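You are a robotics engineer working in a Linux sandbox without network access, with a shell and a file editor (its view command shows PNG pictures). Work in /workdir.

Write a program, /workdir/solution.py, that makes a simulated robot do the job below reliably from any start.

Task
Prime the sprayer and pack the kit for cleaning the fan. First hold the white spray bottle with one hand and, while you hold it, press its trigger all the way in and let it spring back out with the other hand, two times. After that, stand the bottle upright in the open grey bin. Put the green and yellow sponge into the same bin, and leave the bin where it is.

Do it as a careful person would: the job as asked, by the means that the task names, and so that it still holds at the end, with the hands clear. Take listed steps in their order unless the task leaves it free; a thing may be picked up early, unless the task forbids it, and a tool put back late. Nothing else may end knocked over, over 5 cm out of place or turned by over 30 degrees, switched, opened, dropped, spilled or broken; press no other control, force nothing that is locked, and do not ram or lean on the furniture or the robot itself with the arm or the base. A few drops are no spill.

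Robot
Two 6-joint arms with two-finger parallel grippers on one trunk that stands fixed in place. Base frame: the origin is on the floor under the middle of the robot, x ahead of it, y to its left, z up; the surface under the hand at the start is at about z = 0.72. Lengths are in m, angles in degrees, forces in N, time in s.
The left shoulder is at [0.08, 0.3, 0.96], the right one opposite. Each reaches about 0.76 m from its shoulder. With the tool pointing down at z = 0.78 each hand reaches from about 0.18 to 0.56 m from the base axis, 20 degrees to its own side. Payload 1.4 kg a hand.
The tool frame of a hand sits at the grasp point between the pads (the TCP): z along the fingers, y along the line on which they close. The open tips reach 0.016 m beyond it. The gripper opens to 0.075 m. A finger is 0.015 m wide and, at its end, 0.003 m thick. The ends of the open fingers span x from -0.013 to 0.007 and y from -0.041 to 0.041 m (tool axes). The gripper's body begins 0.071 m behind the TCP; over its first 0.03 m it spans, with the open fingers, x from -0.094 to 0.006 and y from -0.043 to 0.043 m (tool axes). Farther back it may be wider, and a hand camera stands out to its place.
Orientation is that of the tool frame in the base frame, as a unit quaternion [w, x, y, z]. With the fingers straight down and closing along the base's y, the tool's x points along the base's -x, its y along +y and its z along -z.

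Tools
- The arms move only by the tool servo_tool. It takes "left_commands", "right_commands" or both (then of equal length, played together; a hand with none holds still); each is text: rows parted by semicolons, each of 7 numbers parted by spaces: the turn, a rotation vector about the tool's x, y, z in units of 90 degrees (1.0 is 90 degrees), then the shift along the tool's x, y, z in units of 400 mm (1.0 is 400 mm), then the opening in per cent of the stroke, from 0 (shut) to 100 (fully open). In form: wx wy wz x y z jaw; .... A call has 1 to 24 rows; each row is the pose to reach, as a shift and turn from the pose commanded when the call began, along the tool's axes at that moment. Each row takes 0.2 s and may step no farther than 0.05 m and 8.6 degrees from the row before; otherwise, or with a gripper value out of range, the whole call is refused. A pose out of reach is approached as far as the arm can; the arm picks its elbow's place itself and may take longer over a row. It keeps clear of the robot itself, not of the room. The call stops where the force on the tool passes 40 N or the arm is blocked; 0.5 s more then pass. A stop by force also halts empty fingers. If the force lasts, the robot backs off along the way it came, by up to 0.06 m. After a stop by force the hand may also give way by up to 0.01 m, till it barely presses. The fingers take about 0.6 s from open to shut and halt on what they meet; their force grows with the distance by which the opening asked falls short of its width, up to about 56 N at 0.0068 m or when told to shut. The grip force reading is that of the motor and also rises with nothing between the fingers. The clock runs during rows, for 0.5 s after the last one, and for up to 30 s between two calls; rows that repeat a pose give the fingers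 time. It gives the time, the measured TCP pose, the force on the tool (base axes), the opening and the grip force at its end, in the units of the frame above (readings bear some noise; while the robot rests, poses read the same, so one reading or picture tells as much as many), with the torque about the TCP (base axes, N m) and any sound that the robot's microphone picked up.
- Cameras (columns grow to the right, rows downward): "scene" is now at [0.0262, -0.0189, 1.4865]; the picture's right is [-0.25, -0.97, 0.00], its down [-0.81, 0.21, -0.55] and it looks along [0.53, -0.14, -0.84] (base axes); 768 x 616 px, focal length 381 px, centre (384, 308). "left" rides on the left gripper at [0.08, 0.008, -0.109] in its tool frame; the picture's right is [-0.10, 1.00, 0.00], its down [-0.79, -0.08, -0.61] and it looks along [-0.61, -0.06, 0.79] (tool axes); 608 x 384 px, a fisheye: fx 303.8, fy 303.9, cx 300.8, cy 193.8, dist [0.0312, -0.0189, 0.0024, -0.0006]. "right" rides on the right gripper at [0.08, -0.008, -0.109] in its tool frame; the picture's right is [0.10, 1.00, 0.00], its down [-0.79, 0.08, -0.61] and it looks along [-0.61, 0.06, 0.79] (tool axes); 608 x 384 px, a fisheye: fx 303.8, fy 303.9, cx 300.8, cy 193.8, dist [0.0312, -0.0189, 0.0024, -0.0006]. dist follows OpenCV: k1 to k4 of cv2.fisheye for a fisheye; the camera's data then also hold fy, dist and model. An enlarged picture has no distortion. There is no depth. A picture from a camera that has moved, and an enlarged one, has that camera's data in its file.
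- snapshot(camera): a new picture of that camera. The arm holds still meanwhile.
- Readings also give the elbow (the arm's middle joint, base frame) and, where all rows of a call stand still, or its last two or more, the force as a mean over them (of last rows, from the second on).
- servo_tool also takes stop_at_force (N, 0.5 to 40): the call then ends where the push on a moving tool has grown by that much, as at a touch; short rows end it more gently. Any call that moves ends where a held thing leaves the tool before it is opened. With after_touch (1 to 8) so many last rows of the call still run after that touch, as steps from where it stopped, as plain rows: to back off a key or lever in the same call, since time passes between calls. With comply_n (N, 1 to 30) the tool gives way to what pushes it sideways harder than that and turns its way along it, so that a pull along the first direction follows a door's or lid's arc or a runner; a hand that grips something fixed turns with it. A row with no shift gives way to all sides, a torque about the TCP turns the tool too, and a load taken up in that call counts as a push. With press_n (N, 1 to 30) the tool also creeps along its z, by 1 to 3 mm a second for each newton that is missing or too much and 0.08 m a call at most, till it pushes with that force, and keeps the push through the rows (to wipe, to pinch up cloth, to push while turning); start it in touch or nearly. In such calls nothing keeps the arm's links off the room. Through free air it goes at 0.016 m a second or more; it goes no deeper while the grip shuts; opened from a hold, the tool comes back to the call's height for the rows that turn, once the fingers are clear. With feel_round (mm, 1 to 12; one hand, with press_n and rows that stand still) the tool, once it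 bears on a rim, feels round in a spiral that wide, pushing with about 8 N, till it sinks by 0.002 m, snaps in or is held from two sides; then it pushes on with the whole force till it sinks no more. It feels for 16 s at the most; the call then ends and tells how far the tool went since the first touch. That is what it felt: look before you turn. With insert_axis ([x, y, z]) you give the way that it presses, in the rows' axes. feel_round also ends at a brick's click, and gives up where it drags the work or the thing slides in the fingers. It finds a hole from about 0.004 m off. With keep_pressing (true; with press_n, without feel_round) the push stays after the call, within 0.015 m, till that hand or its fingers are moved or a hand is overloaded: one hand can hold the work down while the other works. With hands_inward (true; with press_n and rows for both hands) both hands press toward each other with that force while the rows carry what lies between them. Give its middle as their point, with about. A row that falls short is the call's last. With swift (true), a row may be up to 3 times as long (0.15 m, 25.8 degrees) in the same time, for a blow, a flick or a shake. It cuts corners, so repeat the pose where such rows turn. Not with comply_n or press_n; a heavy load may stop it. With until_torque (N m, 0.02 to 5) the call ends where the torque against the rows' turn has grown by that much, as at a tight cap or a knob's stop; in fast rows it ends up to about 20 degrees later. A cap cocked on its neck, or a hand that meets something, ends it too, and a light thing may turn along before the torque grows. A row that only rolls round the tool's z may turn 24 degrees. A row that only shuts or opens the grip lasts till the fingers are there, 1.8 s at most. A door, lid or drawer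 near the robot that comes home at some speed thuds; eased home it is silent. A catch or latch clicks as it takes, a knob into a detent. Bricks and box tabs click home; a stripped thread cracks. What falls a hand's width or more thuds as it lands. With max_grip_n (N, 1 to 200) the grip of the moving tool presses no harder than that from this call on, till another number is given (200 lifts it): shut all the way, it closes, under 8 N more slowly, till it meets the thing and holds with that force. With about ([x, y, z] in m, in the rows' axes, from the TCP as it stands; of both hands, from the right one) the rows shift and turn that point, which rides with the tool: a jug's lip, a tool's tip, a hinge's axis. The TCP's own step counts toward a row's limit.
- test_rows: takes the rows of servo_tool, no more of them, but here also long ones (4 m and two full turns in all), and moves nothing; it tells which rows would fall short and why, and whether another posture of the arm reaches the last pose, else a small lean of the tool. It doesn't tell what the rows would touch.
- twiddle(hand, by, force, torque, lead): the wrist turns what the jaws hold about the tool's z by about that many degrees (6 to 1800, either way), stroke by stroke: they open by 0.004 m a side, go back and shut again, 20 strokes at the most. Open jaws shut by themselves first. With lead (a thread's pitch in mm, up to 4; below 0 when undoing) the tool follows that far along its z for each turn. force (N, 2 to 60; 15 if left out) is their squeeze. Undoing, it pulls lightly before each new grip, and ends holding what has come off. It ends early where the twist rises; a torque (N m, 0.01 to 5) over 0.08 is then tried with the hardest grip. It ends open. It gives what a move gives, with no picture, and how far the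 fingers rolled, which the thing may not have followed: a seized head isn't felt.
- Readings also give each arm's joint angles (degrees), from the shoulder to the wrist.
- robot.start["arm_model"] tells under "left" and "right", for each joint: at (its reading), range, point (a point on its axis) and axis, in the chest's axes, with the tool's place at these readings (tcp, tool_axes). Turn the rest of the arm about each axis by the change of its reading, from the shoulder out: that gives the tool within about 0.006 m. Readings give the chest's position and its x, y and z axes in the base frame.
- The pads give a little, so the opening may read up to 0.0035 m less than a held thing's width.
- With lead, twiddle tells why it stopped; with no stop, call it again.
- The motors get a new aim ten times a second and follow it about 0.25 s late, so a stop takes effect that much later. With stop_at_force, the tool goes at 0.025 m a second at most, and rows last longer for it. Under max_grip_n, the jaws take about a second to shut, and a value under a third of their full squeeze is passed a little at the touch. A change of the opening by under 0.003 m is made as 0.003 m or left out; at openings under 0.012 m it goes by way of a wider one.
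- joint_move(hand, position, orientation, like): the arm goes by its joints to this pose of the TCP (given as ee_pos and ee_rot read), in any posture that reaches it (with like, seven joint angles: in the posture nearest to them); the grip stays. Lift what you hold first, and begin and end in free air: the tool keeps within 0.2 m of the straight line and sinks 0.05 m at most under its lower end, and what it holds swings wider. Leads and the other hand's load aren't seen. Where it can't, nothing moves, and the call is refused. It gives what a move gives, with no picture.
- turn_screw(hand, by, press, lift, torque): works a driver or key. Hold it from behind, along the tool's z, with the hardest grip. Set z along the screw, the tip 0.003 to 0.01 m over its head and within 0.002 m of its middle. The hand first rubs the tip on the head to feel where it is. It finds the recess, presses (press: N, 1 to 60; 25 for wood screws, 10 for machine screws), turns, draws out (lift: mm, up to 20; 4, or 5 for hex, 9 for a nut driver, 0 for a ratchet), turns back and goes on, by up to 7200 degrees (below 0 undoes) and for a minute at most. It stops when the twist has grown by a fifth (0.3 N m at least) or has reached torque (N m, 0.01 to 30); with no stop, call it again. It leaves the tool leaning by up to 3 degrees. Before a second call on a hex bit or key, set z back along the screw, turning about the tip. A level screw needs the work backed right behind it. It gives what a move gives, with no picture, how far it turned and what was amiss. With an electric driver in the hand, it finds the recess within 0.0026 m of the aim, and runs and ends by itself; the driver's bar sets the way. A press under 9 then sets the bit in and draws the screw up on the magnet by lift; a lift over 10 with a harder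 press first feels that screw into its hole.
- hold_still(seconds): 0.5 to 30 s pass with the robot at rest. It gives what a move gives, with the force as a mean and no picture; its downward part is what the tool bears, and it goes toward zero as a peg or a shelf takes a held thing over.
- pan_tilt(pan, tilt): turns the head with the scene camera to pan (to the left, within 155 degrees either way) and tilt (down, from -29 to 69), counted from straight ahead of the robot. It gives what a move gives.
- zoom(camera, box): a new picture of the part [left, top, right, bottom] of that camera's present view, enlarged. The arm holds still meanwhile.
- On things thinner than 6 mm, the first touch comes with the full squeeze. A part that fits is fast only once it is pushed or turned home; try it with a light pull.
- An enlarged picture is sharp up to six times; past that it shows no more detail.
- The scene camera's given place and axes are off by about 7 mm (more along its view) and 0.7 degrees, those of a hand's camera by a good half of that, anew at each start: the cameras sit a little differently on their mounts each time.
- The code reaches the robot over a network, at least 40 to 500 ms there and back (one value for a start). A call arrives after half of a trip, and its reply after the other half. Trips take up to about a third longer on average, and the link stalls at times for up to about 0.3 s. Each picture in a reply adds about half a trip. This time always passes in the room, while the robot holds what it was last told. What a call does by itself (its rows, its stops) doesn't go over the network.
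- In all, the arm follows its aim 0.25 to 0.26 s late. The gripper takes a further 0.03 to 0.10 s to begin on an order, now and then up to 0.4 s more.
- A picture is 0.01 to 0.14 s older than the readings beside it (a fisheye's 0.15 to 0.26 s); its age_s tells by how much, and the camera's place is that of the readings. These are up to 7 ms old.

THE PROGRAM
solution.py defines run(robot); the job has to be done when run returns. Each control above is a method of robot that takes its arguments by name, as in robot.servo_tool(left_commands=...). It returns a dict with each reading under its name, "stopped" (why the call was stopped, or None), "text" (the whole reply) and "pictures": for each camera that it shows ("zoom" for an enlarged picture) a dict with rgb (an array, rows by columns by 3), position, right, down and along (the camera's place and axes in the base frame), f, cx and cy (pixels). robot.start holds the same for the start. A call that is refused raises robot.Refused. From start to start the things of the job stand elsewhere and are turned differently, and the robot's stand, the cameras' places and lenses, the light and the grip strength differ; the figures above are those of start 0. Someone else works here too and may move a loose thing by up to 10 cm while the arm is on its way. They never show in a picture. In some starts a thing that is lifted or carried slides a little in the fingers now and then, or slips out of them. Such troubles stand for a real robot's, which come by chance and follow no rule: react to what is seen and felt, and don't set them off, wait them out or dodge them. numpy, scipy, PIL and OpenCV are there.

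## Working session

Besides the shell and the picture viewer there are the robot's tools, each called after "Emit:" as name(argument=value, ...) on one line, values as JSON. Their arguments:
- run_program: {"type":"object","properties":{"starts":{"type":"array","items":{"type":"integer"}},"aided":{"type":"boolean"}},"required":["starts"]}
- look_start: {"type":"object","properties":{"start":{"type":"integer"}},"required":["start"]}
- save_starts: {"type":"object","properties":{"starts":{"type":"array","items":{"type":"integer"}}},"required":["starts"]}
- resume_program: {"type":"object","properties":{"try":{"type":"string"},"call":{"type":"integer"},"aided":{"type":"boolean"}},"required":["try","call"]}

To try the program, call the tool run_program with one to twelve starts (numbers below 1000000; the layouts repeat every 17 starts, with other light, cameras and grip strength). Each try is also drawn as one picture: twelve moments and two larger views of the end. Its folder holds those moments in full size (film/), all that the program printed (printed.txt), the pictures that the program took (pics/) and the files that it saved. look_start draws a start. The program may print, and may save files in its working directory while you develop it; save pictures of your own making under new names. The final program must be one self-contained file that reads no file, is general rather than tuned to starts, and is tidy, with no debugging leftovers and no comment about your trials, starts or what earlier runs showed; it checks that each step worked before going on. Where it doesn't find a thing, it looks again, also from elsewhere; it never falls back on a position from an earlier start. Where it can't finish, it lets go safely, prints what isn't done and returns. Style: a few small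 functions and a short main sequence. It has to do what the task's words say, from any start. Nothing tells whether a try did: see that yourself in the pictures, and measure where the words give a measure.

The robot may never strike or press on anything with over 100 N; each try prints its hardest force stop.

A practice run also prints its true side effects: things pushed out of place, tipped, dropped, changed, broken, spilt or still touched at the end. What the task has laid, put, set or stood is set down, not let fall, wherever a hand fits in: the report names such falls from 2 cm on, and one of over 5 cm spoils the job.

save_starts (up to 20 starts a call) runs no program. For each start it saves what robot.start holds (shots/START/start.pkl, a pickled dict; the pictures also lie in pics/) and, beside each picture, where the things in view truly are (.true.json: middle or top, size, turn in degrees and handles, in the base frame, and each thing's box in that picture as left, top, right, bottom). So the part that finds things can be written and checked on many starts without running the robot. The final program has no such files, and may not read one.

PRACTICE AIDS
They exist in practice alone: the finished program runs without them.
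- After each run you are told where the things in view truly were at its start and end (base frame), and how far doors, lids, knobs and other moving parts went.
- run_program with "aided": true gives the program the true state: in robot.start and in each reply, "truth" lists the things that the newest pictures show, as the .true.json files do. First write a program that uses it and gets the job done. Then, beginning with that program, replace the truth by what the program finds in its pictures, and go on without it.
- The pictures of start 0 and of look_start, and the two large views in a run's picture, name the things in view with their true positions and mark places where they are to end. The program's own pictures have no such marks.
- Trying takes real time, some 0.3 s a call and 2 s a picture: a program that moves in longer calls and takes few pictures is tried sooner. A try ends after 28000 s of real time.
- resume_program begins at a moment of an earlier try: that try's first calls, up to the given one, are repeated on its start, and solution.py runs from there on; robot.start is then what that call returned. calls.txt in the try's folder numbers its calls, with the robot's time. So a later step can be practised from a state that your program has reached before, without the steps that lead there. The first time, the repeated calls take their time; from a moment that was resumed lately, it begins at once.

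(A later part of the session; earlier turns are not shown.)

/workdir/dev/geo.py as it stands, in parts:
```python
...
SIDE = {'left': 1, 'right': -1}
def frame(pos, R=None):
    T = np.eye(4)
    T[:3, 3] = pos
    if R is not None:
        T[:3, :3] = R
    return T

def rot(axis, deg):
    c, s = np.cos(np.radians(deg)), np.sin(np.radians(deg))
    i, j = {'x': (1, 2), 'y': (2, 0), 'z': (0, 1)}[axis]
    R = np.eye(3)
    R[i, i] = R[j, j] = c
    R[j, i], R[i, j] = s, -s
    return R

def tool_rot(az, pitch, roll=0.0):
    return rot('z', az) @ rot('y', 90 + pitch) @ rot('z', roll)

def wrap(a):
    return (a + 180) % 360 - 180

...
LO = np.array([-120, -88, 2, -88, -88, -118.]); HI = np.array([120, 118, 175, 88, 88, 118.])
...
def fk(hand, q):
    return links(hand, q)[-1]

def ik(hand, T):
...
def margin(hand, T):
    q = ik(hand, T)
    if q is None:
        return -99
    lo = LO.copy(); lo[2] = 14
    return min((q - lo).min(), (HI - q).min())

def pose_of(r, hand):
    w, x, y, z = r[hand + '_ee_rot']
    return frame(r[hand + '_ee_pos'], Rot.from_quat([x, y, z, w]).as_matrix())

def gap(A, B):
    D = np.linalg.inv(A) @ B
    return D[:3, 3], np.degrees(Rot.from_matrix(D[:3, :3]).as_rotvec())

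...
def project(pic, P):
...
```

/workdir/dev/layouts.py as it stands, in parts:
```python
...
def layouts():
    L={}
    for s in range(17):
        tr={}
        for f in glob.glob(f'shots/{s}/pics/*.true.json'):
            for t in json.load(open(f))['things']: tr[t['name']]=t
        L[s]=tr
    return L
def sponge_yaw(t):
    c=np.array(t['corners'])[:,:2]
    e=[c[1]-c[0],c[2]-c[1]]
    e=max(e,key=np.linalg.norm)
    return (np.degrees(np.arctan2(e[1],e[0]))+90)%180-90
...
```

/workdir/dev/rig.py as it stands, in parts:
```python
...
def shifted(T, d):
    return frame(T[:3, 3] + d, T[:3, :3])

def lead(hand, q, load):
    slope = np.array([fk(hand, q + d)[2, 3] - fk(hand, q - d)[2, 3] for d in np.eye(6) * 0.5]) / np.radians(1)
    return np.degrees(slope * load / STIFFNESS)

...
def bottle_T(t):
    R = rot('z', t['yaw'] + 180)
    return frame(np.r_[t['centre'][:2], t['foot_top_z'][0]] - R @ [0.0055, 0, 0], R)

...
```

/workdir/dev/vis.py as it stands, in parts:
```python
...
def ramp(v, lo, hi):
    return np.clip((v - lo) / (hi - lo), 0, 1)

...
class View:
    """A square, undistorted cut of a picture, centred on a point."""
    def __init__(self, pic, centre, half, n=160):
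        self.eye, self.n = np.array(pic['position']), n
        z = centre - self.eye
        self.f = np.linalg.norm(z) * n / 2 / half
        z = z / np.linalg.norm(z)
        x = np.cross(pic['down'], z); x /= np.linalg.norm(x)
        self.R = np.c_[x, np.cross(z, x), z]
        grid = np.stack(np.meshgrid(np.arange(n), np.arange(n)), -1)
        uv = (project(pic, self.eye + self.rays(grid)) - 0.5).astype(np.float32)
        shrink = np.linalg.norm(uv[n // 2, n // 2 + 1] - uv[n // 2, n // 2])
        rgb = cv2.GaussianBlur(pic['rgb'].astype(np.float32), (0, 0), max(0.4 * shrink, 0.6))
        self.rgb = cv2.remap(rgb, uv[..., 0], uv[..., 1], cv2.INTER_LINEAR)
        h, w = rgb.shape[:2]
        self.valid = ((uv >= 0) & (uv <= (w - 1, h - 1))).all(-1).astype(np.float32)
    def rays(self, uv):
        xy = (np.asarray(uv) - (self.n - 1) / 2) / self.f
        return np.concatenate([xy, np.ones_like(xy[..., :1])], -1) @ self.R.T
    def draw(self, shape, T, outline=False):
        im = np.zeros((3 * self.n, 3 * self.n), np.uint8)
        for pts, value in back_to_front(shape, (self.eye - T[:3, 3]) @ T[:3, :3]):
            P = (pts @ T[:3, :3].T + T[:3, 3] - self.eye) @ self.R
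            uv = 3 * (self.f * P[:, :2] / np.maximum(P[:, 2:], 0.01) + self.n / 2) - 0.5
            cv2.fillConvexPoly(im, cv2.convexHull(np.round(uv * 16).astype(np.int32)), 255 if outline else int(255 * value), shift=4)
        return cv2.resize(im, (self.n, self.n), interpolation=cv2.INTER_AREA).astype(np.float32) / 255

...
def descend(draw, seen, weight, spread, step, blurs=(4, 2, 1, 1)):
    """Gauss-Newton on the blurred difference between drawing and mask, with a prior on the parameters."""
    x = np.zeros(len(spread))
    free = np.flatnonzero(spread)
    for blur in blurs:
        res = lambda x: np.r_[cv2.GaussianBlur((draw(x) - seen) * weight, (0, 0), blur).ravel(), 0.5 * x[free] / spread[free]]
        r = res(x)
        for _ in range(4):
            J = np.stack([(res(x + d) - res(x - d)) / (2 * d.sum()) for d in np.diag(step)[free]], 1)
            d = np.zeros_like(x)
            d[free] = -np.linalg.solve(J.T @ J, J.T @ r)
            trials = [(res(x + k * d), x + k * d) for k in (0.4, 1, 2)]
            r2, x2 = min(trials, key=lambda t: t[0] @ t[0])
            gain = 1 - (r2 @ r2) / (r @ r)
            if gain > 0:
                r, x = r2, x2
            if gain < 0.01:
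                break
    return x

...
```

Emit:
resume_program(try="012_start16", call=5, aided=true)

```text
start 16: the program ran to its end; ended at 81 s after 38 calls; force stops 2, the hardest at 40 N; side effects: none; picture: runs/014_start16/film.png
truly, at the start (base frame, m): spray bottle middle [0.534, 0.121, 0.855], turned -134.0 degrees; spray bottle trigger middle [0.559, 0.147, 0.945], turned to -0.0 degrees (shut 0.0, open 20.0); parts bin middle [0.449, -0.29, 0.784], turned -90.0 degrees; sponge middle [0.375, 0.022, 0.736]; cross-head screwdriver middle [0.775, -0.194, 0.733], turned 93.0 degrees; pivot nut middle [0.65, 0.071, 0.723], turned -70.0 degrees; pivot bolt middle [0.633, 0.039, 0.725], turned -93.0 degrees; mains cord middle [0.75, -0.229, 0.732]; speed knob middle [0.626, 0.0, 0.737], turned -50.0 degrees
truly, at the end (base frame, m): spray bottle middle [0.534, 0.121, 0.855], turned -134.0 degrees; spray bottle trigger middle [0.559, 0.147, 0.945], turned to -0.0 degrees (shut 0.0, open 20.0); parts bin middle [0.449, -0.29, 0.784], turned -90.0 degrees; sponge middle [0.375, 0.022, 0.736]; speed knob middle [0.626, 0.0, 0.737], turned -50.0 degrees; pivot bolt middle [0.633, 0.039, 0.725], turned -93.0 degrees; cross-head screwdriver middle [0.775, -0.194, 0.733], turned 93.0 degrees
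truly, parts that move: spray bottle trigger turns from 0 (shut) to 20 (open) degrees: -0 at the start, -0 to -0 on the way, -0 at the end; fan rotor turns from 0 (shut) to 360 (open) degrees: 0 at the start, 0 to 0 on the way, 0 at the end
4 51 mm 0.8 deg [ 0.   6.5  0.2 -5.9  0.4  0.1] [-9.1, -3.9, 20.7]
8 71 mm 0.5 deg [-0.   8.3  1.3 -9.8  0.4  0.1] [-9.3, -5.3, 27.8]
12 87 mm 1.3 deg [ -0.   10.3   1.6 -13.    0.5   0.1] [-11.4, -5.0, 33.6]
STOP stopped in row 3 (right hand): the arm was blocked (hand on something outside); the commanded pose is now the measured one []
13 90 mm 1.7 deg [ -0.1  10.6   1.7 -14.    0.5   0.1] [-0.7, -0.4, 4.1]
4 37 mm 2.0 deg [-0.2  4.2  1.1 -3.3  0.2 -0.1] [-14.4, -6.4, 22.7]
STOP stopped in row 2 (right hand): the force on the tool passed its limit at 40 N (the readings are from after the stop); the commanded pose is now the measured one []
8 56 mm 0.9 deg [-0.3  6.7  1.9 -7.7  0.  -0.3] [2.3, 1.4, 2.2]
STOP stopped in row 2 (right hand): the force on the tool passed its limit at 40 N (the readings are from after the stop); the commanded pose is now the measured one []
1 25 mm 0.8 deg [ 0.   5.  -0.9 -3.4 -0.4  0.1] [1.2, -0.1, 0.0]
```

```bash
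cd /workdir; cat > dev/t8.py <<'E'
exec(open('dev/geo.py').read()); exec(open('dev/rig.py').read())
STIFFNESS = np.array([80, 70, 80, 10.5, 10.5, 10.5])
h='left'
def ok(T,load,m=3):
    if margin(h,T)<m: return None
    q=ik(h,T); qc=q+lead(h,q,load)
    if min((qc-LO).min(),(HI-qc).min(),qc[2]-14)<m: return None
    d,w=gap(T,fk(h,qc)); return np.linalg.norm(d)
for lift,load in ((0.025,8),(0.0,0)):
  print('lift',lift,'; cells: pitch range / lead at top pitch; columns delta')
  print('     ',*['%9d'%d for d in range(0,121,10)])
  for r in np.arange(0.2,0.72,0.05):
    row=[]
    for dl in range(0,121,10):
        good=[]
        for p in range(10,91,5):
            T=frame([0.06+r,0.3,0.976],tool_rot(dl,p))
            a=[ok(T,0),ok(shifted(T,[0,0,lift]),load)]
            if None not in a and a[1]<0.082: good.append((p,a[1]))
        row.append('%d-%d/%2.0f'%(good[0][0],good[-1][0],1000*good[-1][1]) if good else '.')
    print('%.2f '%r,*['%9s'%s for s in row])
E
python3 dev/t8.py
```

```text
lift 0.025 ; cells: pitch range / lead at top pitch; columns delta
              0        10        20        30        40        50        60        70        80        90       100       110       120
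0.20   20-90/10  15-90/10  10-90/10  10-90/11  15-90/11  20-90/11  35-90/11  45-90/11  60-90/12  75-90/12  80-90/13  85-90/14  90-90/15
0.25   10-90/13  10-90/13  10-90/13  10-90/13  10-90/13  15-90/13  15-90/13  35-90/14  50-90/14  65-90/15  75-90/16  80-90/16  85-90/17
0.30   10-90/16  10-90/16  10-90/16  10-90/16  10-90/16  10-90/16  15-90/16  25-90/16  45-90/17  65-90/18  75-90/18  80-90/19  85-90/20
0.35   10-85/18  10-85/18  10-85/18  10-85/18  10-85/18  10-85/19  15-85/19  15-85/19  45-90/20  75-90/21  85-90/21  85-90/22  90-90/23
0.40   10-80/23  10-80/23  10-80/23  10-80/23  10-80/23  10-80/23  10-80/23  15-75/24         .         .         .         .         .
0.45   20-75/29  10-75/29  10-75/29  10-75/29  10-70/31  10-70/30  10-65/31  15-55/33         .         .         .         .         .
0.50   30-65/41  25-65/41  10-65/40  10-65/39  10-60/42  10-60/39  10-50/42  15-35/44         .         .         .         .         .
0.55   35-55/57  35-55/56  30-55/54  10-50/57  10-50/54  10-45/53  10-35/53         .         .         .         .         .         .
0.60   40-45/73  40-45/73  35-45/70  30-40/72  10-35/70  10-30/66  10-15/63         .         .         .         .         .         .
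0.65          .         .         .         .  25-25/81  10-15/76         .         .         .         .         .         .         .
0.70          .         .         .         .         .         .         .         .         .         .         .         .         .
lift 0.0 ; cells: pitch range / lead at top pitch; columns delta
              0        10        20        30        40        50        60        70        80        90       100       110       120
0.20   20-90/ 0  15-90/ 0  10-90/ 0  10-90/ 0  10-90/ 0  20-90/ 0  25-90/ 0  35-90/ 0  50-90/ 0  60-90/ 0  65-90/ 0  75-90/ 0  85-90/ 0
0.25   10-90/ 0  10-90/ 0  10-90/ 0  10-90/ 0  10-90/ 0  10-90/ 0  15-90/ 0  30-90/ 0  40-90/ 0  50-90/ 0  65-90/ 0  70-90/ 0  85-90/ 0
0.30   10-90/ 0  10-90/ 0  10-90/ 0  10-90/ 0  10-90/ 0  10-90/ 0  10-90/ 0  20-90/ 0  35-90/ 0  50-90/ 0  65-90/ 0  70-90/ 0  85-90/ 0
0.35   10-90/ 0  10-90/ 0  10-90/ 0  10-90/ 0  10-90/ 0  10-90/ 0  10-90/ 0  15-90/ 0  35-90/ 0  55-90/ 0  70-90/ 0  75-90/ 0  90-90/ 0
0.40   10-85/ 0  10-85/ 0  10-85/ 0  10-85/ 0  10-85/ 0  10-85/ 0  10-85/ 0  10-90/ 0  35-90/ 0  70-90/ 0  80-90/ 0  85-90/ 0  90-90/ 0
0.45   10-80/ 0  10-80/ 0  10-75/ 0  10-75/ 0  10-75/ 0  10-75/ 0  10-75/ 0  10-70/ 0         .         .         .         .         .
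0.50   10-70/ 0  10-70/ 0  10-70/ 0  10-70/ 0  10-65/ 0  10-65/ 0  10-60/ 0  10-45/ 0         .         .         .         .         .
0.55   10-60/ 0  10-60/ 0  10-60/ 0  10-55/ 0  10-55/ 0  10-50/ 0  10-40/ 0  10-20/ 0         .         .         .         .         .
0.60   10-50/ 0  10-50/ 0  10-45/ 0  10-45/ 0  10-40/ 0  10-35/ 0  10-20/ 0         .         .         .         .         .         .
0.65   10-35/ 0  10-35/ 0  10-35/ 0  10-30/ 0  10-25/ 0  10-20/ 0         .         .         .         .         .         .         .
0.70   10-25/ 0  10-25/ 0  10-20/ 0  10-20/ 0  10-10/ 0         .         .         .         .         .         .         .         .
```

```bash
cd /workdir; python3 - <<'E'
import sys; sys.path.insert(0,'dev'); import data, cv2, numpy as np
D=data.load()
ims=[cv2.resize((255*(D[s][0][2]['rgb']/255)**0.7).astype(np.uint8),(640,513)) for s in (0,2,5,9)]
cv2.imwrite('tmp/a.png',np.vstack([np.hstack(ims[:2]),np.hstack(ims[2:])])[...,::-1])
E
```

```text
(no output)
```

View /workdir/tmp/a.png

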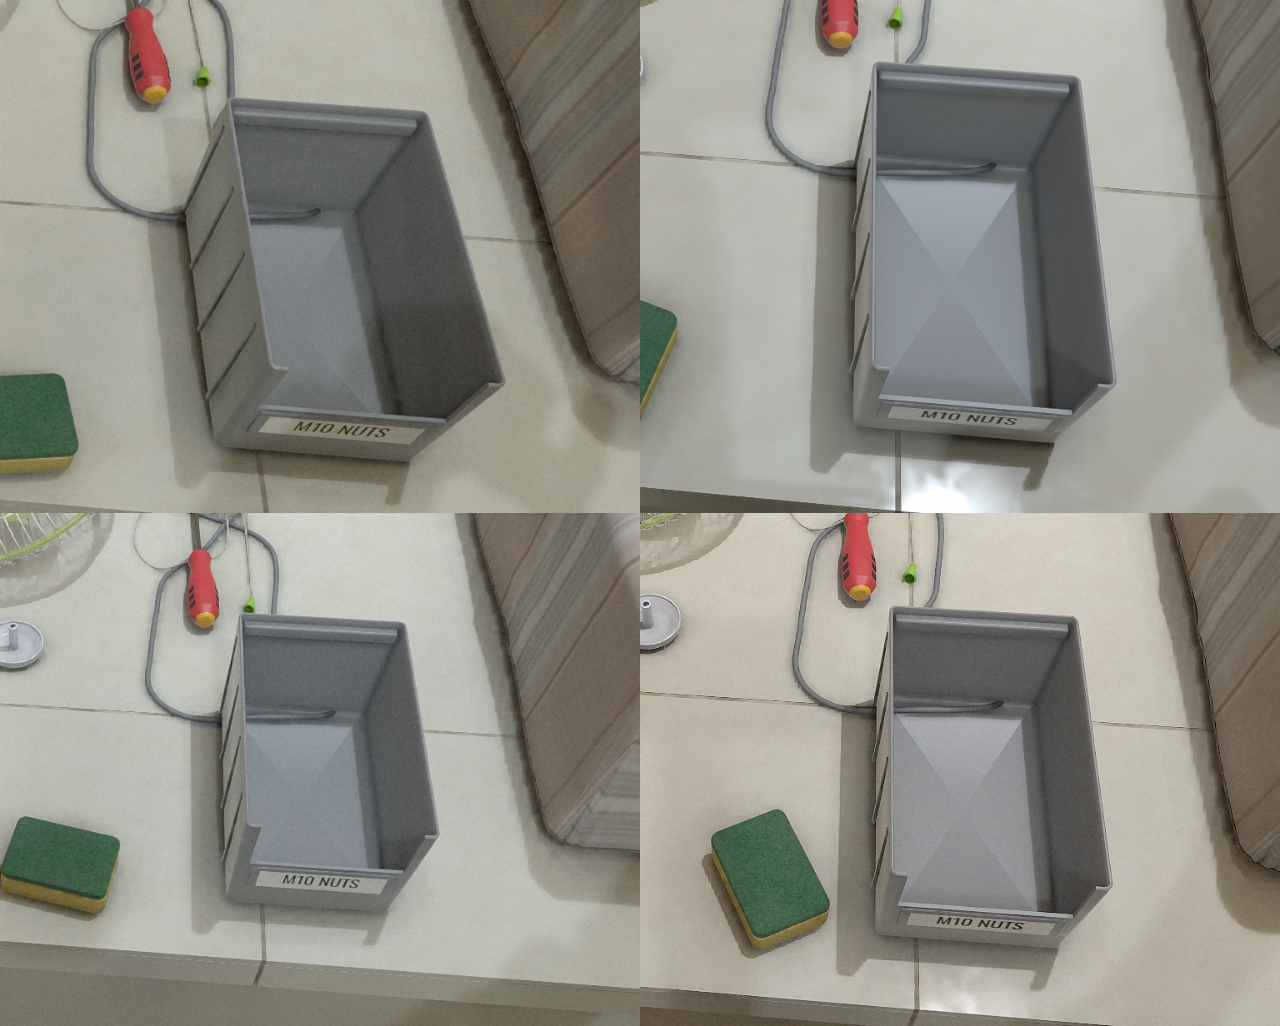

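```bash
cd /workdir; cat > dev/t9.py <<'E'
exec(open('dev/geo.py').read())
import sys; sys.path.insert(0,'dev'); import data
D=data.load()
def back(pic,u,v,z):
    k=pic['rgb'].shape[1]/640; u*=k; v*=pic['rgb'].shape[0]/513
    d=np.array(pic['along'])+(u-pic['cx'])/pic['f']*np.array(pic['right'])+(v-pic['cy'])/pic['f']*np.array(pic['down'])
    return np.array(pic['position'])+d*(z-pic['position'][2])/d[2]
for s,off,pts in ((2,(640,0),dict(rimFL=(874,63,.848),rimFR=(1081,76,.848),rimNL=(873,371,.845),rimNR=(1116,388,.845),floorFR=(1015,180,.726),floorFRo=(1030,168,.728),X=(949,274,.725),floorNR=(1030,403,.724),baseNL=(853,427,.72),baseNR=(1057,443,.72),cordL=(878,172,.728),cordR=(992,166,.728),lowL=(880,400,.785),lowR=(1072,412,.785),lip=(970,91,.835))),
   (9,(640,513),dict(rimFL=(890,606,.848),rimFR=(1079,617,.848),rimNL=(889,876,.845),rimNR=(1112,888,.845),floorFR=(1021,717,.726),floorFRo=(1036,705,.728),X=(961,795,.725),floorNR=(1038,910,.724),baseNL=(875,936,.72),baseNR=(1063,950,.72),cordL=(895,710,.728),cordR=(998,704,.728),lowL=(899,905,.785),lowR=(1073,915,.785),lip=(980,634,.835)))):
    pic=D[s][0][2]; c=np.array(D[s][1]['parts bin']['centre']); print(pic['rgb'].shape,c)
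    for k,(u,v,z) in pts.items(): print('  ',k,((back(pic,u-off[0],v-off[1],z)-c)[:2]*1000).round())
E
python3 dev/t9.py
```

```text
(616, 768, 3) [ 0.399 -0.14   0.784]
   rimFL [120.  71.]
   rimFR [121. -79.]
   rimNL [-115.   70.]
   rimNR [-113.  -77.]
   floorFR [104. -58.]
   floorFRo [116. -71.]
   X [16. -2.]
   floorNR [-81. -57.]
   baseNL [-108.   69.]
   baseNR [-107.  -75.]
   cordL [101.  53.]
   cordR [115. -40.]
   lowL [-111.   58.]
   lowR [-108.  -68.]
   lip [110.  -1.]
(616, 768, 3) [ 0.449 -0.14   0.784]
   rimFL [110.  64.]
   rimFR [112. -85.]
   rimNL [-123.   65.]
   rimNR [-119.  -84.]
   floorFR [ 94. -67.]
   floorFRo [107. -80.]
   X [ 11. -11.]
   floorNR [-86. -68.]
   baseNL [-117.   60.]
   baseNR [-116.  -85.]
   cordL [91. 45.]
   cordR [105. -47.]
   lowL [-118.   50.]
   lowR [-115.  -75.]
   lip [98. -9.]
```

```bash
cd /workdir; cat > dev/t10.py <<'E'
exec(open('dev/geo.py').read()); exec(open('dev/vis.py').read())
import sys; sys.path.insert(0,'dev'); import data
D=data.load()
def teal(rgb):
    r, g, b = np.moveaxis(rgb, -1, 0)
    return ramp(((g+b)/2-r)/((g+b)/2+8),0.10,0.24)*ramp((b+2)/(g+2),0.74,0.82)
def spongy(rgb):
    r, g, b = np.moveaxis(rgb, -1, 0)
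    return ramp((g-b)/(g+8),0.16,0.26)*ramp((g-r)/(g+8),-0.45,-0.35)
def grey(rgb,tile):
    r, g, b = np.moveaxis(rgb/tile, -1, 0)
    return ramp((b-r)/(b+r+0.05),0.01,0.04)
rows=[]
for s in (0,5,8,11):
    pic=D[s][0][0]; rgb=cv2.GaussianBlur(pic['rgb'].astype(np.float32),(0,0),1.0)
    v=View(pic,np.array([0.5,0,0.72]),0.3,60).rgb.reshape(-1,3); l=v.sum(1); tile=np.median(v[l>np.median(l)],0); print(tile)
    m=np.stack([grey(rgb,tile),spongy(rgb),teal(rgb)],-1)*255
    rows.append(np.hstack([rgb,m])[130:450])
cv2.imwrite('tmp/a.png',np.vstack(rows)[...,::-1])
E
python3 dev/t10.py
```

```text
[158.4974 157.1703 140.9152]
[168.6733 170.7018 160.1083]
[186.0009 177.1674 156.7535]
[154.7455 163.0327 154.998 ][ WARN:0@0.391] global loadsave.cpp:1063 imwrite_ Unsupported depth image for selected encoder is fallbacked to CV_8U.
```

View /workdir/tmp/a.png

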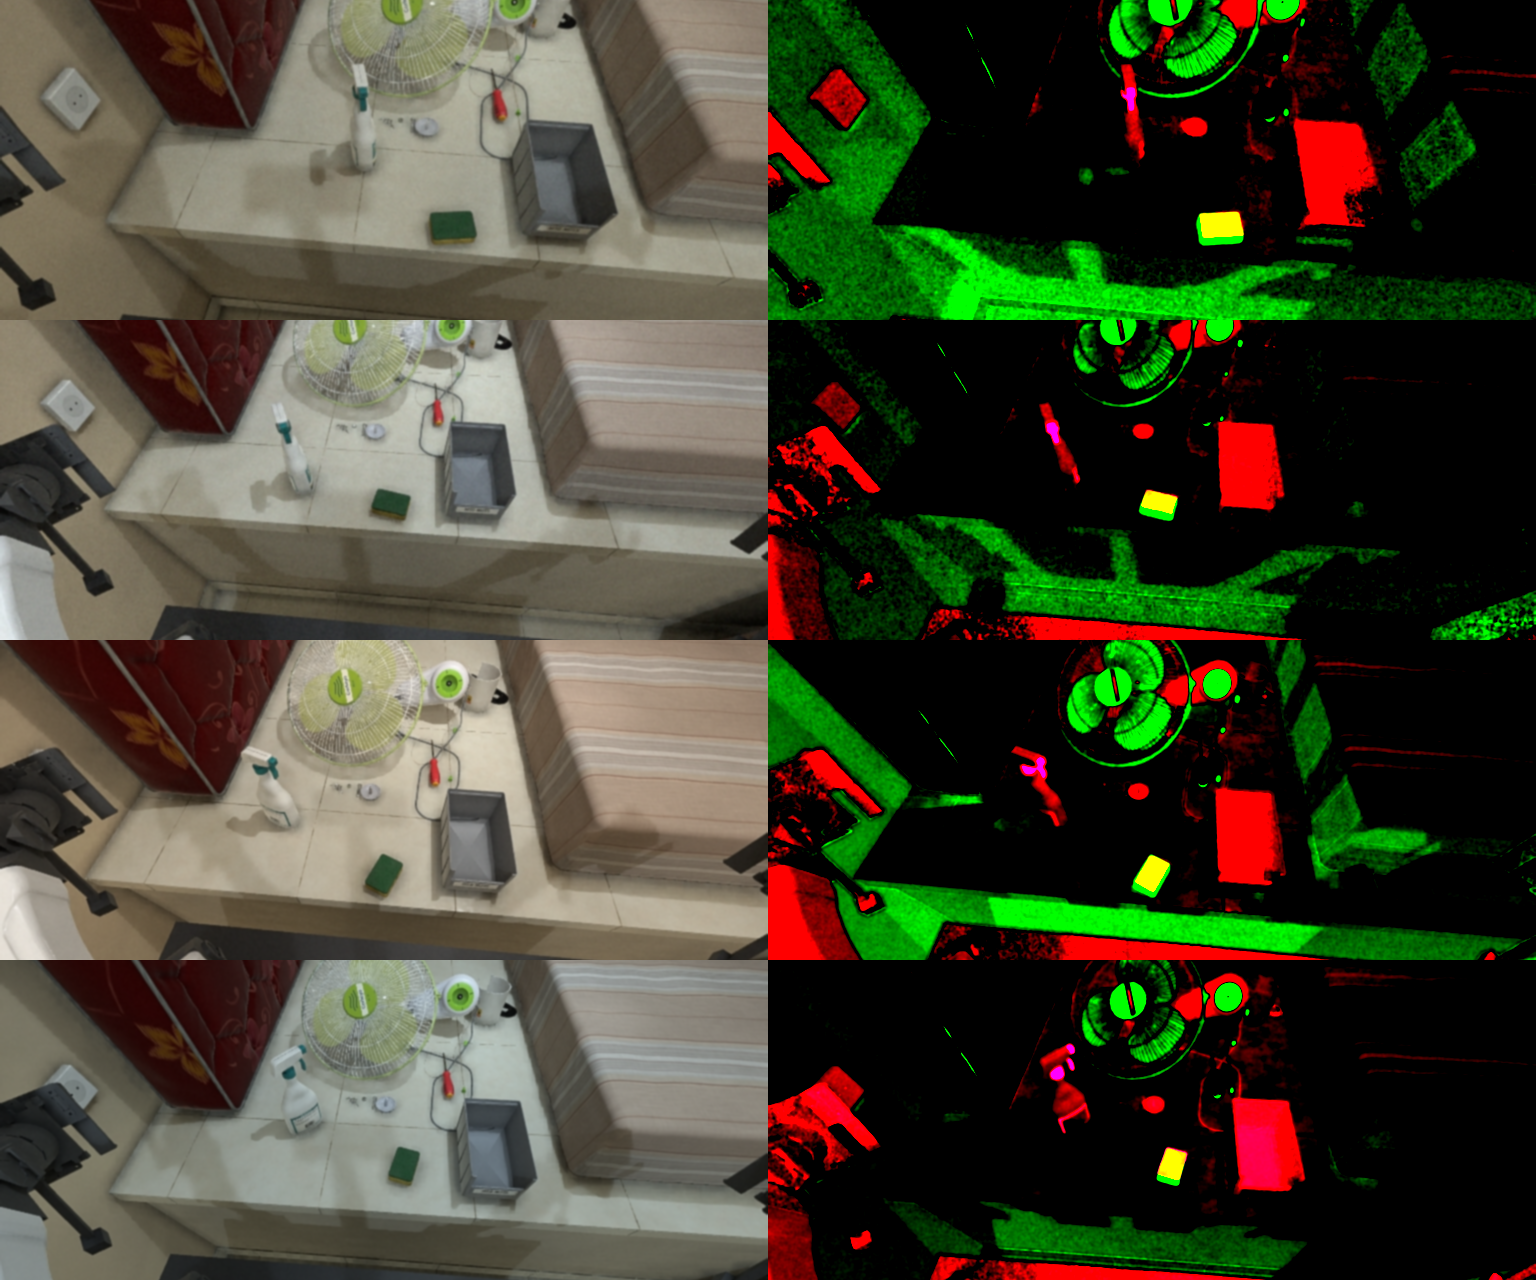

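```bash
cd /workdir; cat > dev/t11.py <<'E'
exec(open('dev/geo.py').read())
ims=[]
for s in range(17):
    st=pickle.load(open(f'shots/{s}/start.pkl','rb'))
    out=[]
    for h in SIDE:
        pic=st['pictures'][h]; T=pose_of(st,h)
        g=cv2.GaussianBlur(pic['rgb'].astype(np.float32).max(-1),(0,0),0.7)
        row=[]
        for sy in (-1,1):
            uv=project(pic,(T@[0.003,sy*0.039,0.016,1])[:3]); u,v=np.round(uv).astype(int)
            p=g[v-25:v+25,u-25:u+25]
            thr=(np.percentile(p,85)+np.percentile(p,8))/2
            n,lab=cv2.connectedComponents((p<thr).astype(np.uint8))
            k=np.bincount(lab[-1][lab[-1]>0]).argmax(); ys,xs=np.nonzero(lab==k)
            top=ys.min(); tip=np.array([xs[ys<=top+2].mean()+u-25+.5,top+v-25])
            row.append(tip-uv)
            ims.append(cv2.resize(pic['rgb'][v-25:v+25,u-25:u+25],None,fx=2,fy=2))
        out+= [*np.mean(row,0),*(row[1]-row[0])]
    print(s,np.round(out,1), (np.linalg.inv(T)@np.r_[pic['position'],1])[:3], round(pic['f'],1), round(pic['cx'],1))
cv2.imwrite('tmp/a.png',np.vstack([np.hstack(ims[k:k+12]) for k in range(0,60,12)])[...,::-1])
E
python3 dev/t11.py
```

```text
0 [ 3.4  2.6  6.1  0.1 -7.8 -3.1 19.2  3.2] [ 0.0805 -0.0074 -0.1093] 303.8 300.8
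1 [ -6.6   2.9   8.1   1.   13.7 -20.4 -10.   10. ] [ 0.0806 -0.0082 -0.1091] 303.8 300.8
2 [-8.3  8.4 -3.7  1.  -1.  -4.8  8.7  2.2] [ 0.0796 -0.0081 -0.1094] 303.8 300.8
3 [ -4.3  -6.2   3.2   1.3 -13.7 -12.5  17.8   6. ] [ 0.0797 -0.0088 -0.1094] 303.8 300.8
4 [-2.3 -7.9  3.  -0.9 -1.4 -5.9  9.2 -0.1] [ 0.0798 -0.0081 -0.1093] 303.8 300.8
5 [ -5.9  -7.6   9.9  -2.8  -9.8  -7.8 -19.   -5.1] [ 0.0797 -0.0085 -0.1092] 303.8 300.8
6 [-4.9  0.5 -1.2  0.1 -4.6 -8.1  5.8  1. ] [ 0.0797 -0.0072 -0.1093] 303.8 300.8
7 [ -4.4  -5.2   9.6  -2.    0.6 -16.1  28.1 -17.2] [ 0.0804 -0.0085 -0.1094] 303.8 300.8
8 [ -3.6 -10.8   1.2   0.3 -10.7 -19.   18.1  13. ] [ 0.0805 -0.008  -0.1093] 303.8 300.8
9 [ -5.1   3.8   5.6  -2.4   5.3 -13.5  14.6 -22.3] [ 0.0804 -0.0084 -0.1092] 303.8 300.8
10 [ -0.1 -11.8  15.6  -2.9  -7.1   1.    2.6  -0.3] [ 0.0802 -0.0089 -0.1092] 303.8 300.8
11 [ 4.9 -7.5 -0.7  0.   4.1 -2.2 -6.8  0. ] [ 0.0805 -0.0084 -0.109 ] 303.8 300.8
12 [-11.9 -18.1  20.1  13.7  -8.   -7.1   5.8  -2.5] [ 0.0794 -0.0087 -0.1093] 303.8 300.8
13 [ -2.3  -3.9  -0.3  -0.3   5.3 -20.6  13.   -8.3] [ 0.08   -0.0086 -0.1094] 303.8 300.8
14 [-2.7 -3.  -2.  -1.1  0.9 -0.4  1.5  0.9] [ 0.0796 -0.0082 -0.1094] 303.8 300.8
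15 [ -7.5 -14.9  30.2  20.9   6.1 -12.2   7.7   1.9] [ 0.0798 -0.0076 -0.1093] 303.8 300.8
16 [ -4.8  -7.9  16.1   4.9  -0.3 -15.6   1.4 -19.2] [ 0.0804 -0.0085 -0.1094] 303.8 300.8
```

View /workdir/tmp/a.png

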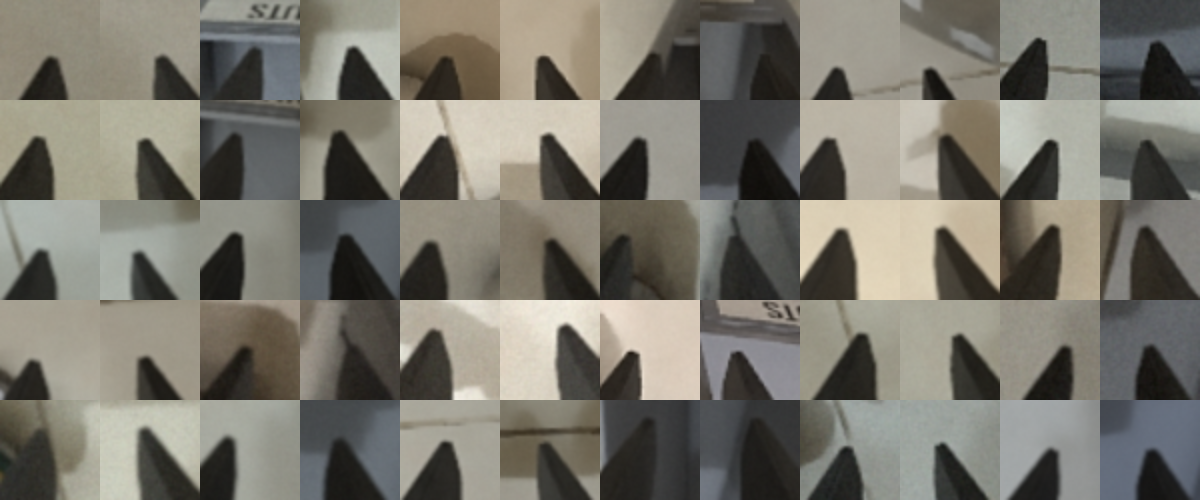

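```bash
cd /workdir; cat > dev/see.py <<'E'

# ---------------------------------------------------------------- vision
TABLE = 0.72

def box(xs, ys, zs):
    return np.array([(x, y, z) for x in xs for y in ys for z in zs]) / 1000

def slab(profile, half):
    return np.array([(x, y, z) for x, z in profile for y in (-half, half)]) / 1000

def lathe(*rings, power=1.0):
    a = np.linspace(0, 2 * np.pi, 24, endpoint=False)
    c, s = (np.sign(f) * abs(f) ** power for f in (np.cos(a), np.sin(a)))
    return np.vstack([np.c_[rx * c, ry * s, z + 0 * a] for rx, ry, z in rings]) / 1000

def split(axis, at, low, high):
    return dict(axis=axis, at=at / 1000, low=low, high=high)

def back_to_front(node, eye):
    if not isinstance(node, dict):
        return node
    far, near = ('low', 'high') if eye[node['axis']] > node['at'] else ('high', 'low')
    return back_to_front(node[far], eye) + back_to_front(node[near], eye)

BP = dict(cr=16.5, c0=204, c1=223, sr=11, nr=14, hw=13.5, nx=60, nw=8, n0=249.5, n1=264.5, hx=46, tw=6.5,
          a0=33, a1=39.5, k0=40, k1=47, kz=217, t0=38.5, t1=43.5, tz=197, hb=236, hf=247, tailx=-40, tailz=225, top=270)

def bottle_shape(pull=0.0, P=BP):
    g = type('G', (), P)
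    pivot = np.array([0.038, 0, 0.248])
    trig = [((slab(p, g.tw) - pivot) @ rot('y', pull).T + pivot, 1) for p in (
        [(g.a0, 246), (g.a1, 246), (g.k1, g.kz), (g.k0, g.kz)], [(g.k0, g.kz), (g.k1, g.kz), (g.t1, g.tz), (g.t0, g.tz)])]
    column = split(2, g.c0, [(lathe((g.nr, g.nr, 190), (g.nr, g.nr, g.c0)), 0)],
                   split(2, g.c1, [(lathe((g.cr, g.cr, g.c0), (g.cr, g.cr, g.c1)), 1)], [(lathe((g.sr, g.sr, g.c1), (g.sr, g.sr, g.hb)), 1)]))
    head = split(0, g.hx, [(slab([(-20, g.hb), (15, g.hb), (g.hx, g.hf), (g.hx, g.top), (-20, g.top)], g.hw), 0)],
                 [(box((g.hx, g.nx), (-g.nw, g.nw), (g.n0, g.n1)), 1)])
    tail = [(slab([(g.tailx, g.tailz + 3), (g.tailx + 4, g.tailz), (-20, g.hb), (-20, g.top), (-29, 263)], g.hw), 0)]
    return split(0, -20, tail, split(2, 240, split(0, 18, column, trig), head))

def sponge_shape(l=45, w=30, h=31, c=3):
    return [(np.vstack([box((-l, l), (c - w, w - c), (0, h)), box((c - l, l - c), (-w, w), (0, h))]), 1)]

def bin_shape():
    return [(box((-115, 115), (-73, 73), (0, 126)), 0.5), (box((-117, 117), (-74, 74), (126,)), 1), (box((-115,), (-73, 73), (15, 126)), 1)]

def ramp(v, lo, hi):
    return np.clip((v - lo) / (hi - lo), 0, 1)

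def teal(r, g, b):
    return ramp(1 - 2 * (r + 0.03) / (g + b + 0.06), 0.12, 0.28) * ramp((b + 0.01) / (g + 0.01), 0.78, 0.87)

def green_or_yellow(r, g, b):
    green = ramp((g - r) / (g + 0.05), 0.08, 0.2) * ramp((g - b) / (g + 0.05), 0.06, 0.14)
    return np.maximum(green, ramp((g - b) / (g + 0.05), 0.2, 0.34) * ramp(g / (r + 0.01), 0.65, 0.75))

def grey(r, g, b):
    return np.maximum(ramp((b - r) / (b + r + 0.05), 0.015, 0.045) * ramp(g, 0.95, 0.85), ramp(g, 0.5, 0.4) * ramp(b / (r + 0.01), 0.75, 0.85))

from collections import namedtuple
Thing = namedtuple('Thing', 'name shape colour centre radius yaws white')
BOTTLE = Thing('bottle', bottle_shape(), teal, np.array([0.015, 0, 0.23]), 0.075, range(0, 360, 15), 85)
SPONGE = Thing('sponge', sponge_shape(), green_or_yellow, np.array([0, 0, 0.015]), 0.08, range(0, 180, 15), 60)
BIN = Thing('bin', bin_shape(), grey, np.array([0, 0, 0.08]), 0.2, range(-90, 91, 10), 55)

class View:
    """A square, undistorted cut of a picture, centred on a point."""
    def __init__(self, pic, centre, half, n=160):
        self.eye, self.n = np.array(pic['position']), n
        z = centre - self.eye
        self.f = np.linalg.norm(z) * n / 2 / half
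        z = z / np.linalg.norm(z)
        x = np.cross(pic['down'], z); x /= np.linalg.norm(x)
        self.R = np.c_[x, np.cross(z, x), z]
        grid = np.stack(np.meshgrid(np.arange(n), np.arange(n)), -1)
        uv = (project(pic, self.eye + self.rays(grid)) - 0.5).astype(np.float32)
        shrink = np.linalg.norm(uv[n // 2, n // 2 + 1] - uv[n // 2, n // 2])
        rgb = cv2.GaussianBlur(pic['rgb'].astype(np.float32), (0, 0), max(0.4 * shrink, 0.6))
        self.rgb = cv2.remap(rgb, uv[..., 0], uv[..., 1], cv2.INTER_LINEAR)
        h, w = rgb.shape[:2]
        self.valid = ((uv >= 0) & (uv <= (w - 1, h - 1))).all(-1).astype(np.float32)
    def rays(self, uv):
        xy = (np.asarray(uv) - (self.n - 1) / 2) / self.f
        return np.concatenate([xy, np.ones_like(xy[..., :1])], -1) @ self.R.T
    def at_height(self, uv, z):
        ray = self.rays(uv)
        return self.eye + ray * (z - self.eye[2]) / ray[2]
    def mask(self, thing):
        px = self.rgb[self.valid > 0]
        if len(px) == 0:
            return self.valid
        level = px.min(1)
        white = np.median(px[level >= np.percentile(level, thing.white)], 0) + 1
        return (thing.colour(*np.moveaxis(self.rgb / white, -1, 0)) * self.valid).astype(np.float32)
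    def draw(self, shape, T, outline=False):
        im = np.zeros((3 * self.n, 3 * self.n), np.uint8)
        for pts, value in back_to_front(shape, (self.eye - T[:3, 3]) @ T[:3, :3]):
            P = (pts @ T[:3, :3].T + T[:3, 3] - self.eye) @ self.R
            uv = 3 * (self.f * P[:, :2] / np.maximum(P[:, 2:], 0.01) + self.n / 2) - 0.5
            cv2.fillConvexPoly(im, cv2.convexHull(np.round(uv * 16).astype(np.int32)), 255 if outline else int(255 * value), shift=4)
        return cv2.resize(im, (self.n, self.n), interpolation=cv2.INTER_AREA).astype(np.float32) / 255

def point(T, p):
    return T[:3, :3] @ p + T[:3, 3]

def nudged(T, about, x):
    R = Rot.from_rotvec(np.radians(x[3:6])).as_matrix()
    return T @ frame(about + x[:3] - R @ about, R)

def descend(draw, seen, weight, spread, step, blurs=(4, 2, 1, 1)):
    """Gauss-Newton on the blurred difference between drawing and mask, with a prior on the parameters."""
    x = np.zeros(len(spread))
    free = np.flatnonzero(spread)
    for blur in blurs:
        res = lambda x: np.r_[cv2.GaussianBlur((draw(x) - seen) * weight, (0, 0), blur).ravel(), 0.5 * x[free] / spread[free]]
        r = res(x)
        for _ in range(4):
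            J = np.stack([(res(x + d) - res(x - d)) / (2 * d.sum()) for d in np.diag(step)[free]], 1)
            d = np.zeros_like(x)
            d[free] = -np.linalg.solve(J.T @ J, J.T @ r)
            trials = [(res(x + k * d), x + k * d) for k in (0.4, 1, 2)]
            r2, x2 = min(trials, key=lambda t: t[0] @ t[0])
            gain = 1 - (r2 @ r2) / (r @ r)
            if gain > 0:
                r, x = r2, x2
            if gain < 0.01:
                break
    return x

ON_TABLE = np.array([0.03, 0.03, 0, 0, 0, 15])
IN_AIR = np.array([0.03, 0.03, 0.03, 2, 2, 4])
SHOWN = []

def fit(pic, thing, T, spread):
    view = View(pic, point(T, thing.centre), thing.radius, 120)
    seen = view.mask(thing)
    draw = lambda x: view.draw(thing.shape, nudged(T, thing.centre, x))
    step = np.r_[[thing.radius / 80] * 3, 1.5, 1.5, 1.5]
    x = descend(draw, seen, view.valid, spread, step, (6, 3, 1.5, 1))
    T = nudged(T, thing.centre, x)
    near = cv2.dilate(view.draw(thing.shape, T, True), np.ones((9, 9))) * view.valid
    drawn = draw(x)
    score = (np.minimum(drawn, seen) * near).sum() / ((np.maximum(drawn, seen) * near).sum() + 10)
    SHOWN.append((view, drawn, seen, score))
    return T, score

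def search(pic, thing, around, span):
    """The poses at which the thing, standing on the table, best explains its colour's blobs."""
    z = TABLE + thing.centre[2]
    wide = View(pic, np.r_[around[:2], z], span, 400)
    n, _, stats, middles = cv2.connectedComponentsWithStats((wide.mask(thing) > 0.5).astype(np.uint8))
    found = []
    for k in 1 + np.argsort(-stats[1:, cv2.CC_STAT_AREA])[:20]:
        p = wide.at_height(middles[k], z)
        if np.hypot(p[0], p[1]) > 0.85 or p[0] < 0.15 or np.sqrt(stats[k, cv2.CC_STAT_AREA]) * span / 200 < thing.radius / 10:
            continue
        view = View(pic, p, 1.7 * thing.radius, 102)
        seen = cv2.GaussianBlur(view.mask(thing), (0, 0), 1)
        best = []
        for yaw in thing.yaws:
            T = frame(p, rot('z', yaw)) @ frame(-thing.centre)
            drawn = cv2.GaussianBlur(view.draw(thing.shape, T), (0, 0), 1)[21:-21, 21:-21]
            miss, _, corner, _ = cv2.minMaxLoc(cv2.matchTemplate(seen, drawn, cv2.TM_SQDIFF))
            best.append((miss / (drawn ** 2).sum(), shifted(T, view.at_height(np.add(corner, 29.5), z) - p)))
        found.append(min(best, key=lambda b: b[0]))
    return [T for miss, T in sorted(found, key=lambda b: b[0])[:3]], [round(m, 2) for m, T in sorted(found, key=lambda b: b[0])[:3]]

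def overlay(view, drawn, seen, score, k=2):
    im = cv2.resize(np.clip(255 * (view.rgb / 255) ** 0.7, 0, 255).astype(np.uint8), None, fx=k, fy=k, interpolation=cv2.INTER_CUBIC)
    for m, c in ((seen, (255, 255, 0)), (drawn, (255, 0, 0))):
        m = (cv2.resize(m, None, fx=k, fy=k) > 0.55).astype(np.uint8)
        im[(m - cv2.erode(m, np.ones((3, 3)))) > 0] = c
    cv2.putText(im, '%.2f' % score, (2, 14), 0, 0.5, (255, 255, 255), 1)
    return im

def sheet(items, name, cols=6):
    ims = [overlay(*s) for s in items]
    ims += [ims[0] * 0] * (-len(ims) % cols)
    cv2.imwrite(name, np.vstack([np.hstack(ims[k:k + cols]) for k in range(0, len(ims), cols)])[..., ::-1])
E
cat > dev/t12.py <<'E'
exec(open('dev/geo.py').read()); exec(open('dev/rig.py').read()); exec(open('dev/see.py').read())
import sys; sys.path.insert(0,'dev'); import data, layouts
D=data.load()
def yaw(T): return np.degrees(np.arctan2(T[1,0],T[0,0]))
for s,(pics,tr) in D.items():
    line_=[]
    for thing,k,Tt in ((BOTTLE,1,bottle_T(tr['spray bottle'])),(BIN,2,frame(np.r_[tr['parts bin']['centre'][:2],.72])),(SPONGE,3,frame(np.r_[tr['sponge']['centre'][:2],.72],rot('z',layouts.sponge_yaw(tr['sponge']))))):
        t0=time.time()
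        Ts,m=search(pics[0],thing,np.array([0.48,0.03]),0.55)
        T,sc=fit(pics[k],thing,Ts[0],ON_TABLE)
        e=wrap(yaw(T)-yaw(Tt))
        if thing is SPONGE: e=(e+90)%180-90
        line_.append('%s %s %s %4.1f %.2f (%.1fs)'%(thing.name,[float(a) for a in m],((T-Tt)[:2,3]*1000).round(),e,sc,time.time()-t0))
    print(s,' | '.join(line_))
sheet(SHOWN[:30],'tmp/a.png')
E
python3 dev/t12.py
```

```text
0 bottle [0.09000000357627869] [-11.  -1.] -1.0 0.80 (0.1s) | bin [0.14000000059604645, 0.17000000178813934, 0.7099999785423279] [-17.   5.] -0.5 0.81 (0.2s) | sponge [0.019999999552965164, 0.9399999976158142] [-15.   2.] -0.1 0.89 (0.1s)
1 bottle [0.23000000417232513, 0.23999999463558197, 0.23999999463558197] [1. 3.] -0.3 0.62 (0.1s) | bin [0.1599999964237213, 0.1899999976158142, 0.20000000298023224] [-2.  4.]  0.0 0.74 (0.2s) | sponge [0.0, 0.9300000071525574] [-4.  3.] -0.2 0.94 (0.1s)
2 bottle [0.09000000357627869, 0.11999999731779099, 0.7900000214576721] [12. -3.] -0.4 0.76 (0.1s) | bin [0.07999999821186066, 0.10000000149011612, 0.6000000238418579] [ 5. -3.]  0.2 0.85 (0.3s) | sponge [0.009999999776482582, 0.9399999976158142] [ 7. -3.] -0.5 0.92 (0.1s)
3 bottle [0.09000000357627869, 0.10999999940395355, 0.10999999940395355] [-2. 13.]  1.5 0.71 (0.2s) | bin [0.12999999523162842, 0.1599999964237213, 0.23000000417232513] [-5. 15.] -0.3 0.85 (0.2s) | sponge [0.0, 0.800000011920929, 0.800000011920929] [-5. 11.] -0.2 0.94 (0.1s)
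4 bottle [0.10000000149011612, 0.12999999523162842] [-1. -2.] -0.8 0.73 (0.1s) | bin [0.10999999940395355, 0.5699999928474426, 0.8299999833106995] [-6. -4.]  0.3 0.84 (0.2s) | sponge [0.019999999552965164, 0.9300000071525574] [-8. -2.]  0.9 0.88 (0.1s)
5 bottle [0.09000000357627869] [ 8. -4.] -0.3 0.73 (0.1s) | bin [0.11999999731779099, 0.33000001311302185, 0.699999988079071] [12.  5.]  0.2 0.80 (0.1s) | sponge [0.019999999552965164] [12.  1.] -0.1 0.93 (0.1s)
6 bottle [0.05000000074505806, 0.07999999821186066, 0.49000000953674316] [-13.   9.]  2.0 0.82 (0.1s) | bin [0.10999999940395355, 0.10999999940395355, 0.14000000059604645] [-12.   7.]  0.7 0.83 (0.2s) | sponge [0.0, 0.9399999976158142] [-15.   7.] -0.2 0.93 (0.1s)
7 bottle [0.029999999329447746] [10. 12.] -0.5 0.86 (0.1s) | bin [0.05999999865889549, 0.07999999821186066, 0.49000000953674316] [8. 4.]  0.5 0.86 (0.2s) | sponge [0.019999999552965164, 0.9399999976158142] [ 2. 10.] -1.5 0.89 (0.1s)
8 bottle [0.07000000029802322] [11. -5.] -2.4 0.78 (0.1s) | bin [0.09000000357627869, 0.1599999964237213, 0.28999999165534973] [5. 2.]  0.4 0.83 (0.2s) | sponge [0.029999999329447746, 0.9300000071525574] [6. 0.] -0.6 0.90 (0.1s)
9 bottle [0.18000000715255737, 0.20999999344348907, 0.20999999344348907] [ -4. -11.]  2.1 0.63 (0.2s) | bin [0.20999999344348907, 0.2199999988079071, 0.23000000417232513] [-7. -9.] -0.3 0.84 (0.3s) | sponge [0.009999999776482582, 0.9100000262260437, 0.9399999976158142] [ -4. -12.] -0.1 0.92 (0.1s)
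10 bottle [0.03999999910593033] [10.  4.] -1.0 0.85 (0.1s) | bin [0.15000000596046448, 0.18000000715255737, 0.49000000953674316] [8. 9.]  0.1 0.81 (0.2s) | sponge [0.0, 0.9300000071525574] [11.  7.]  0.5 0.94 (0.1s)
11 bottle [0.07999999821186066, 0.11999999731779099, 0.12999999523162842] [-7.  6.] -0.4 0.78 (0.1s) | bin [0.10999999940395355, 0.11999999731779099, 0.23000000417232513] [-1.  3.]  1.2 0.83 (0.2s) | sponge [0.009999999776482582, 0.9399999976158142] [-8.  3.] -0.1 0.93 (0.1s)
12 bottle [0.12999999523162842, 0.17000000178813934, 0.18000000715255737] [ 1. 16.]  0.6 0.71 (0.2s) | bin [0.11999999731779099, 0.14000000059604645, 0.20000000298023224] [ 8. 15.]  1.1 0.76 (0.3s) | sponge [0.019999999552965164, 0.9200000166893005, 0.9399999976158142] [-2. 14.]  0.4 0.90 (0.1s)
13 bottle [0.10999999940395355, 0.10999999940395355, 0.15000000596046448] [3. 6.] -1.0 0.76 (0.1s) | bin [0.23000000417232513, 0.27000001072883606, 0.3700000047683716] [1. 6.]  0.4 0.82 (0.2s) | sponge [0.029999999329447746, 0.9200000166893005] [-3.  4.] -0.6 0.88 (0.1s)
```

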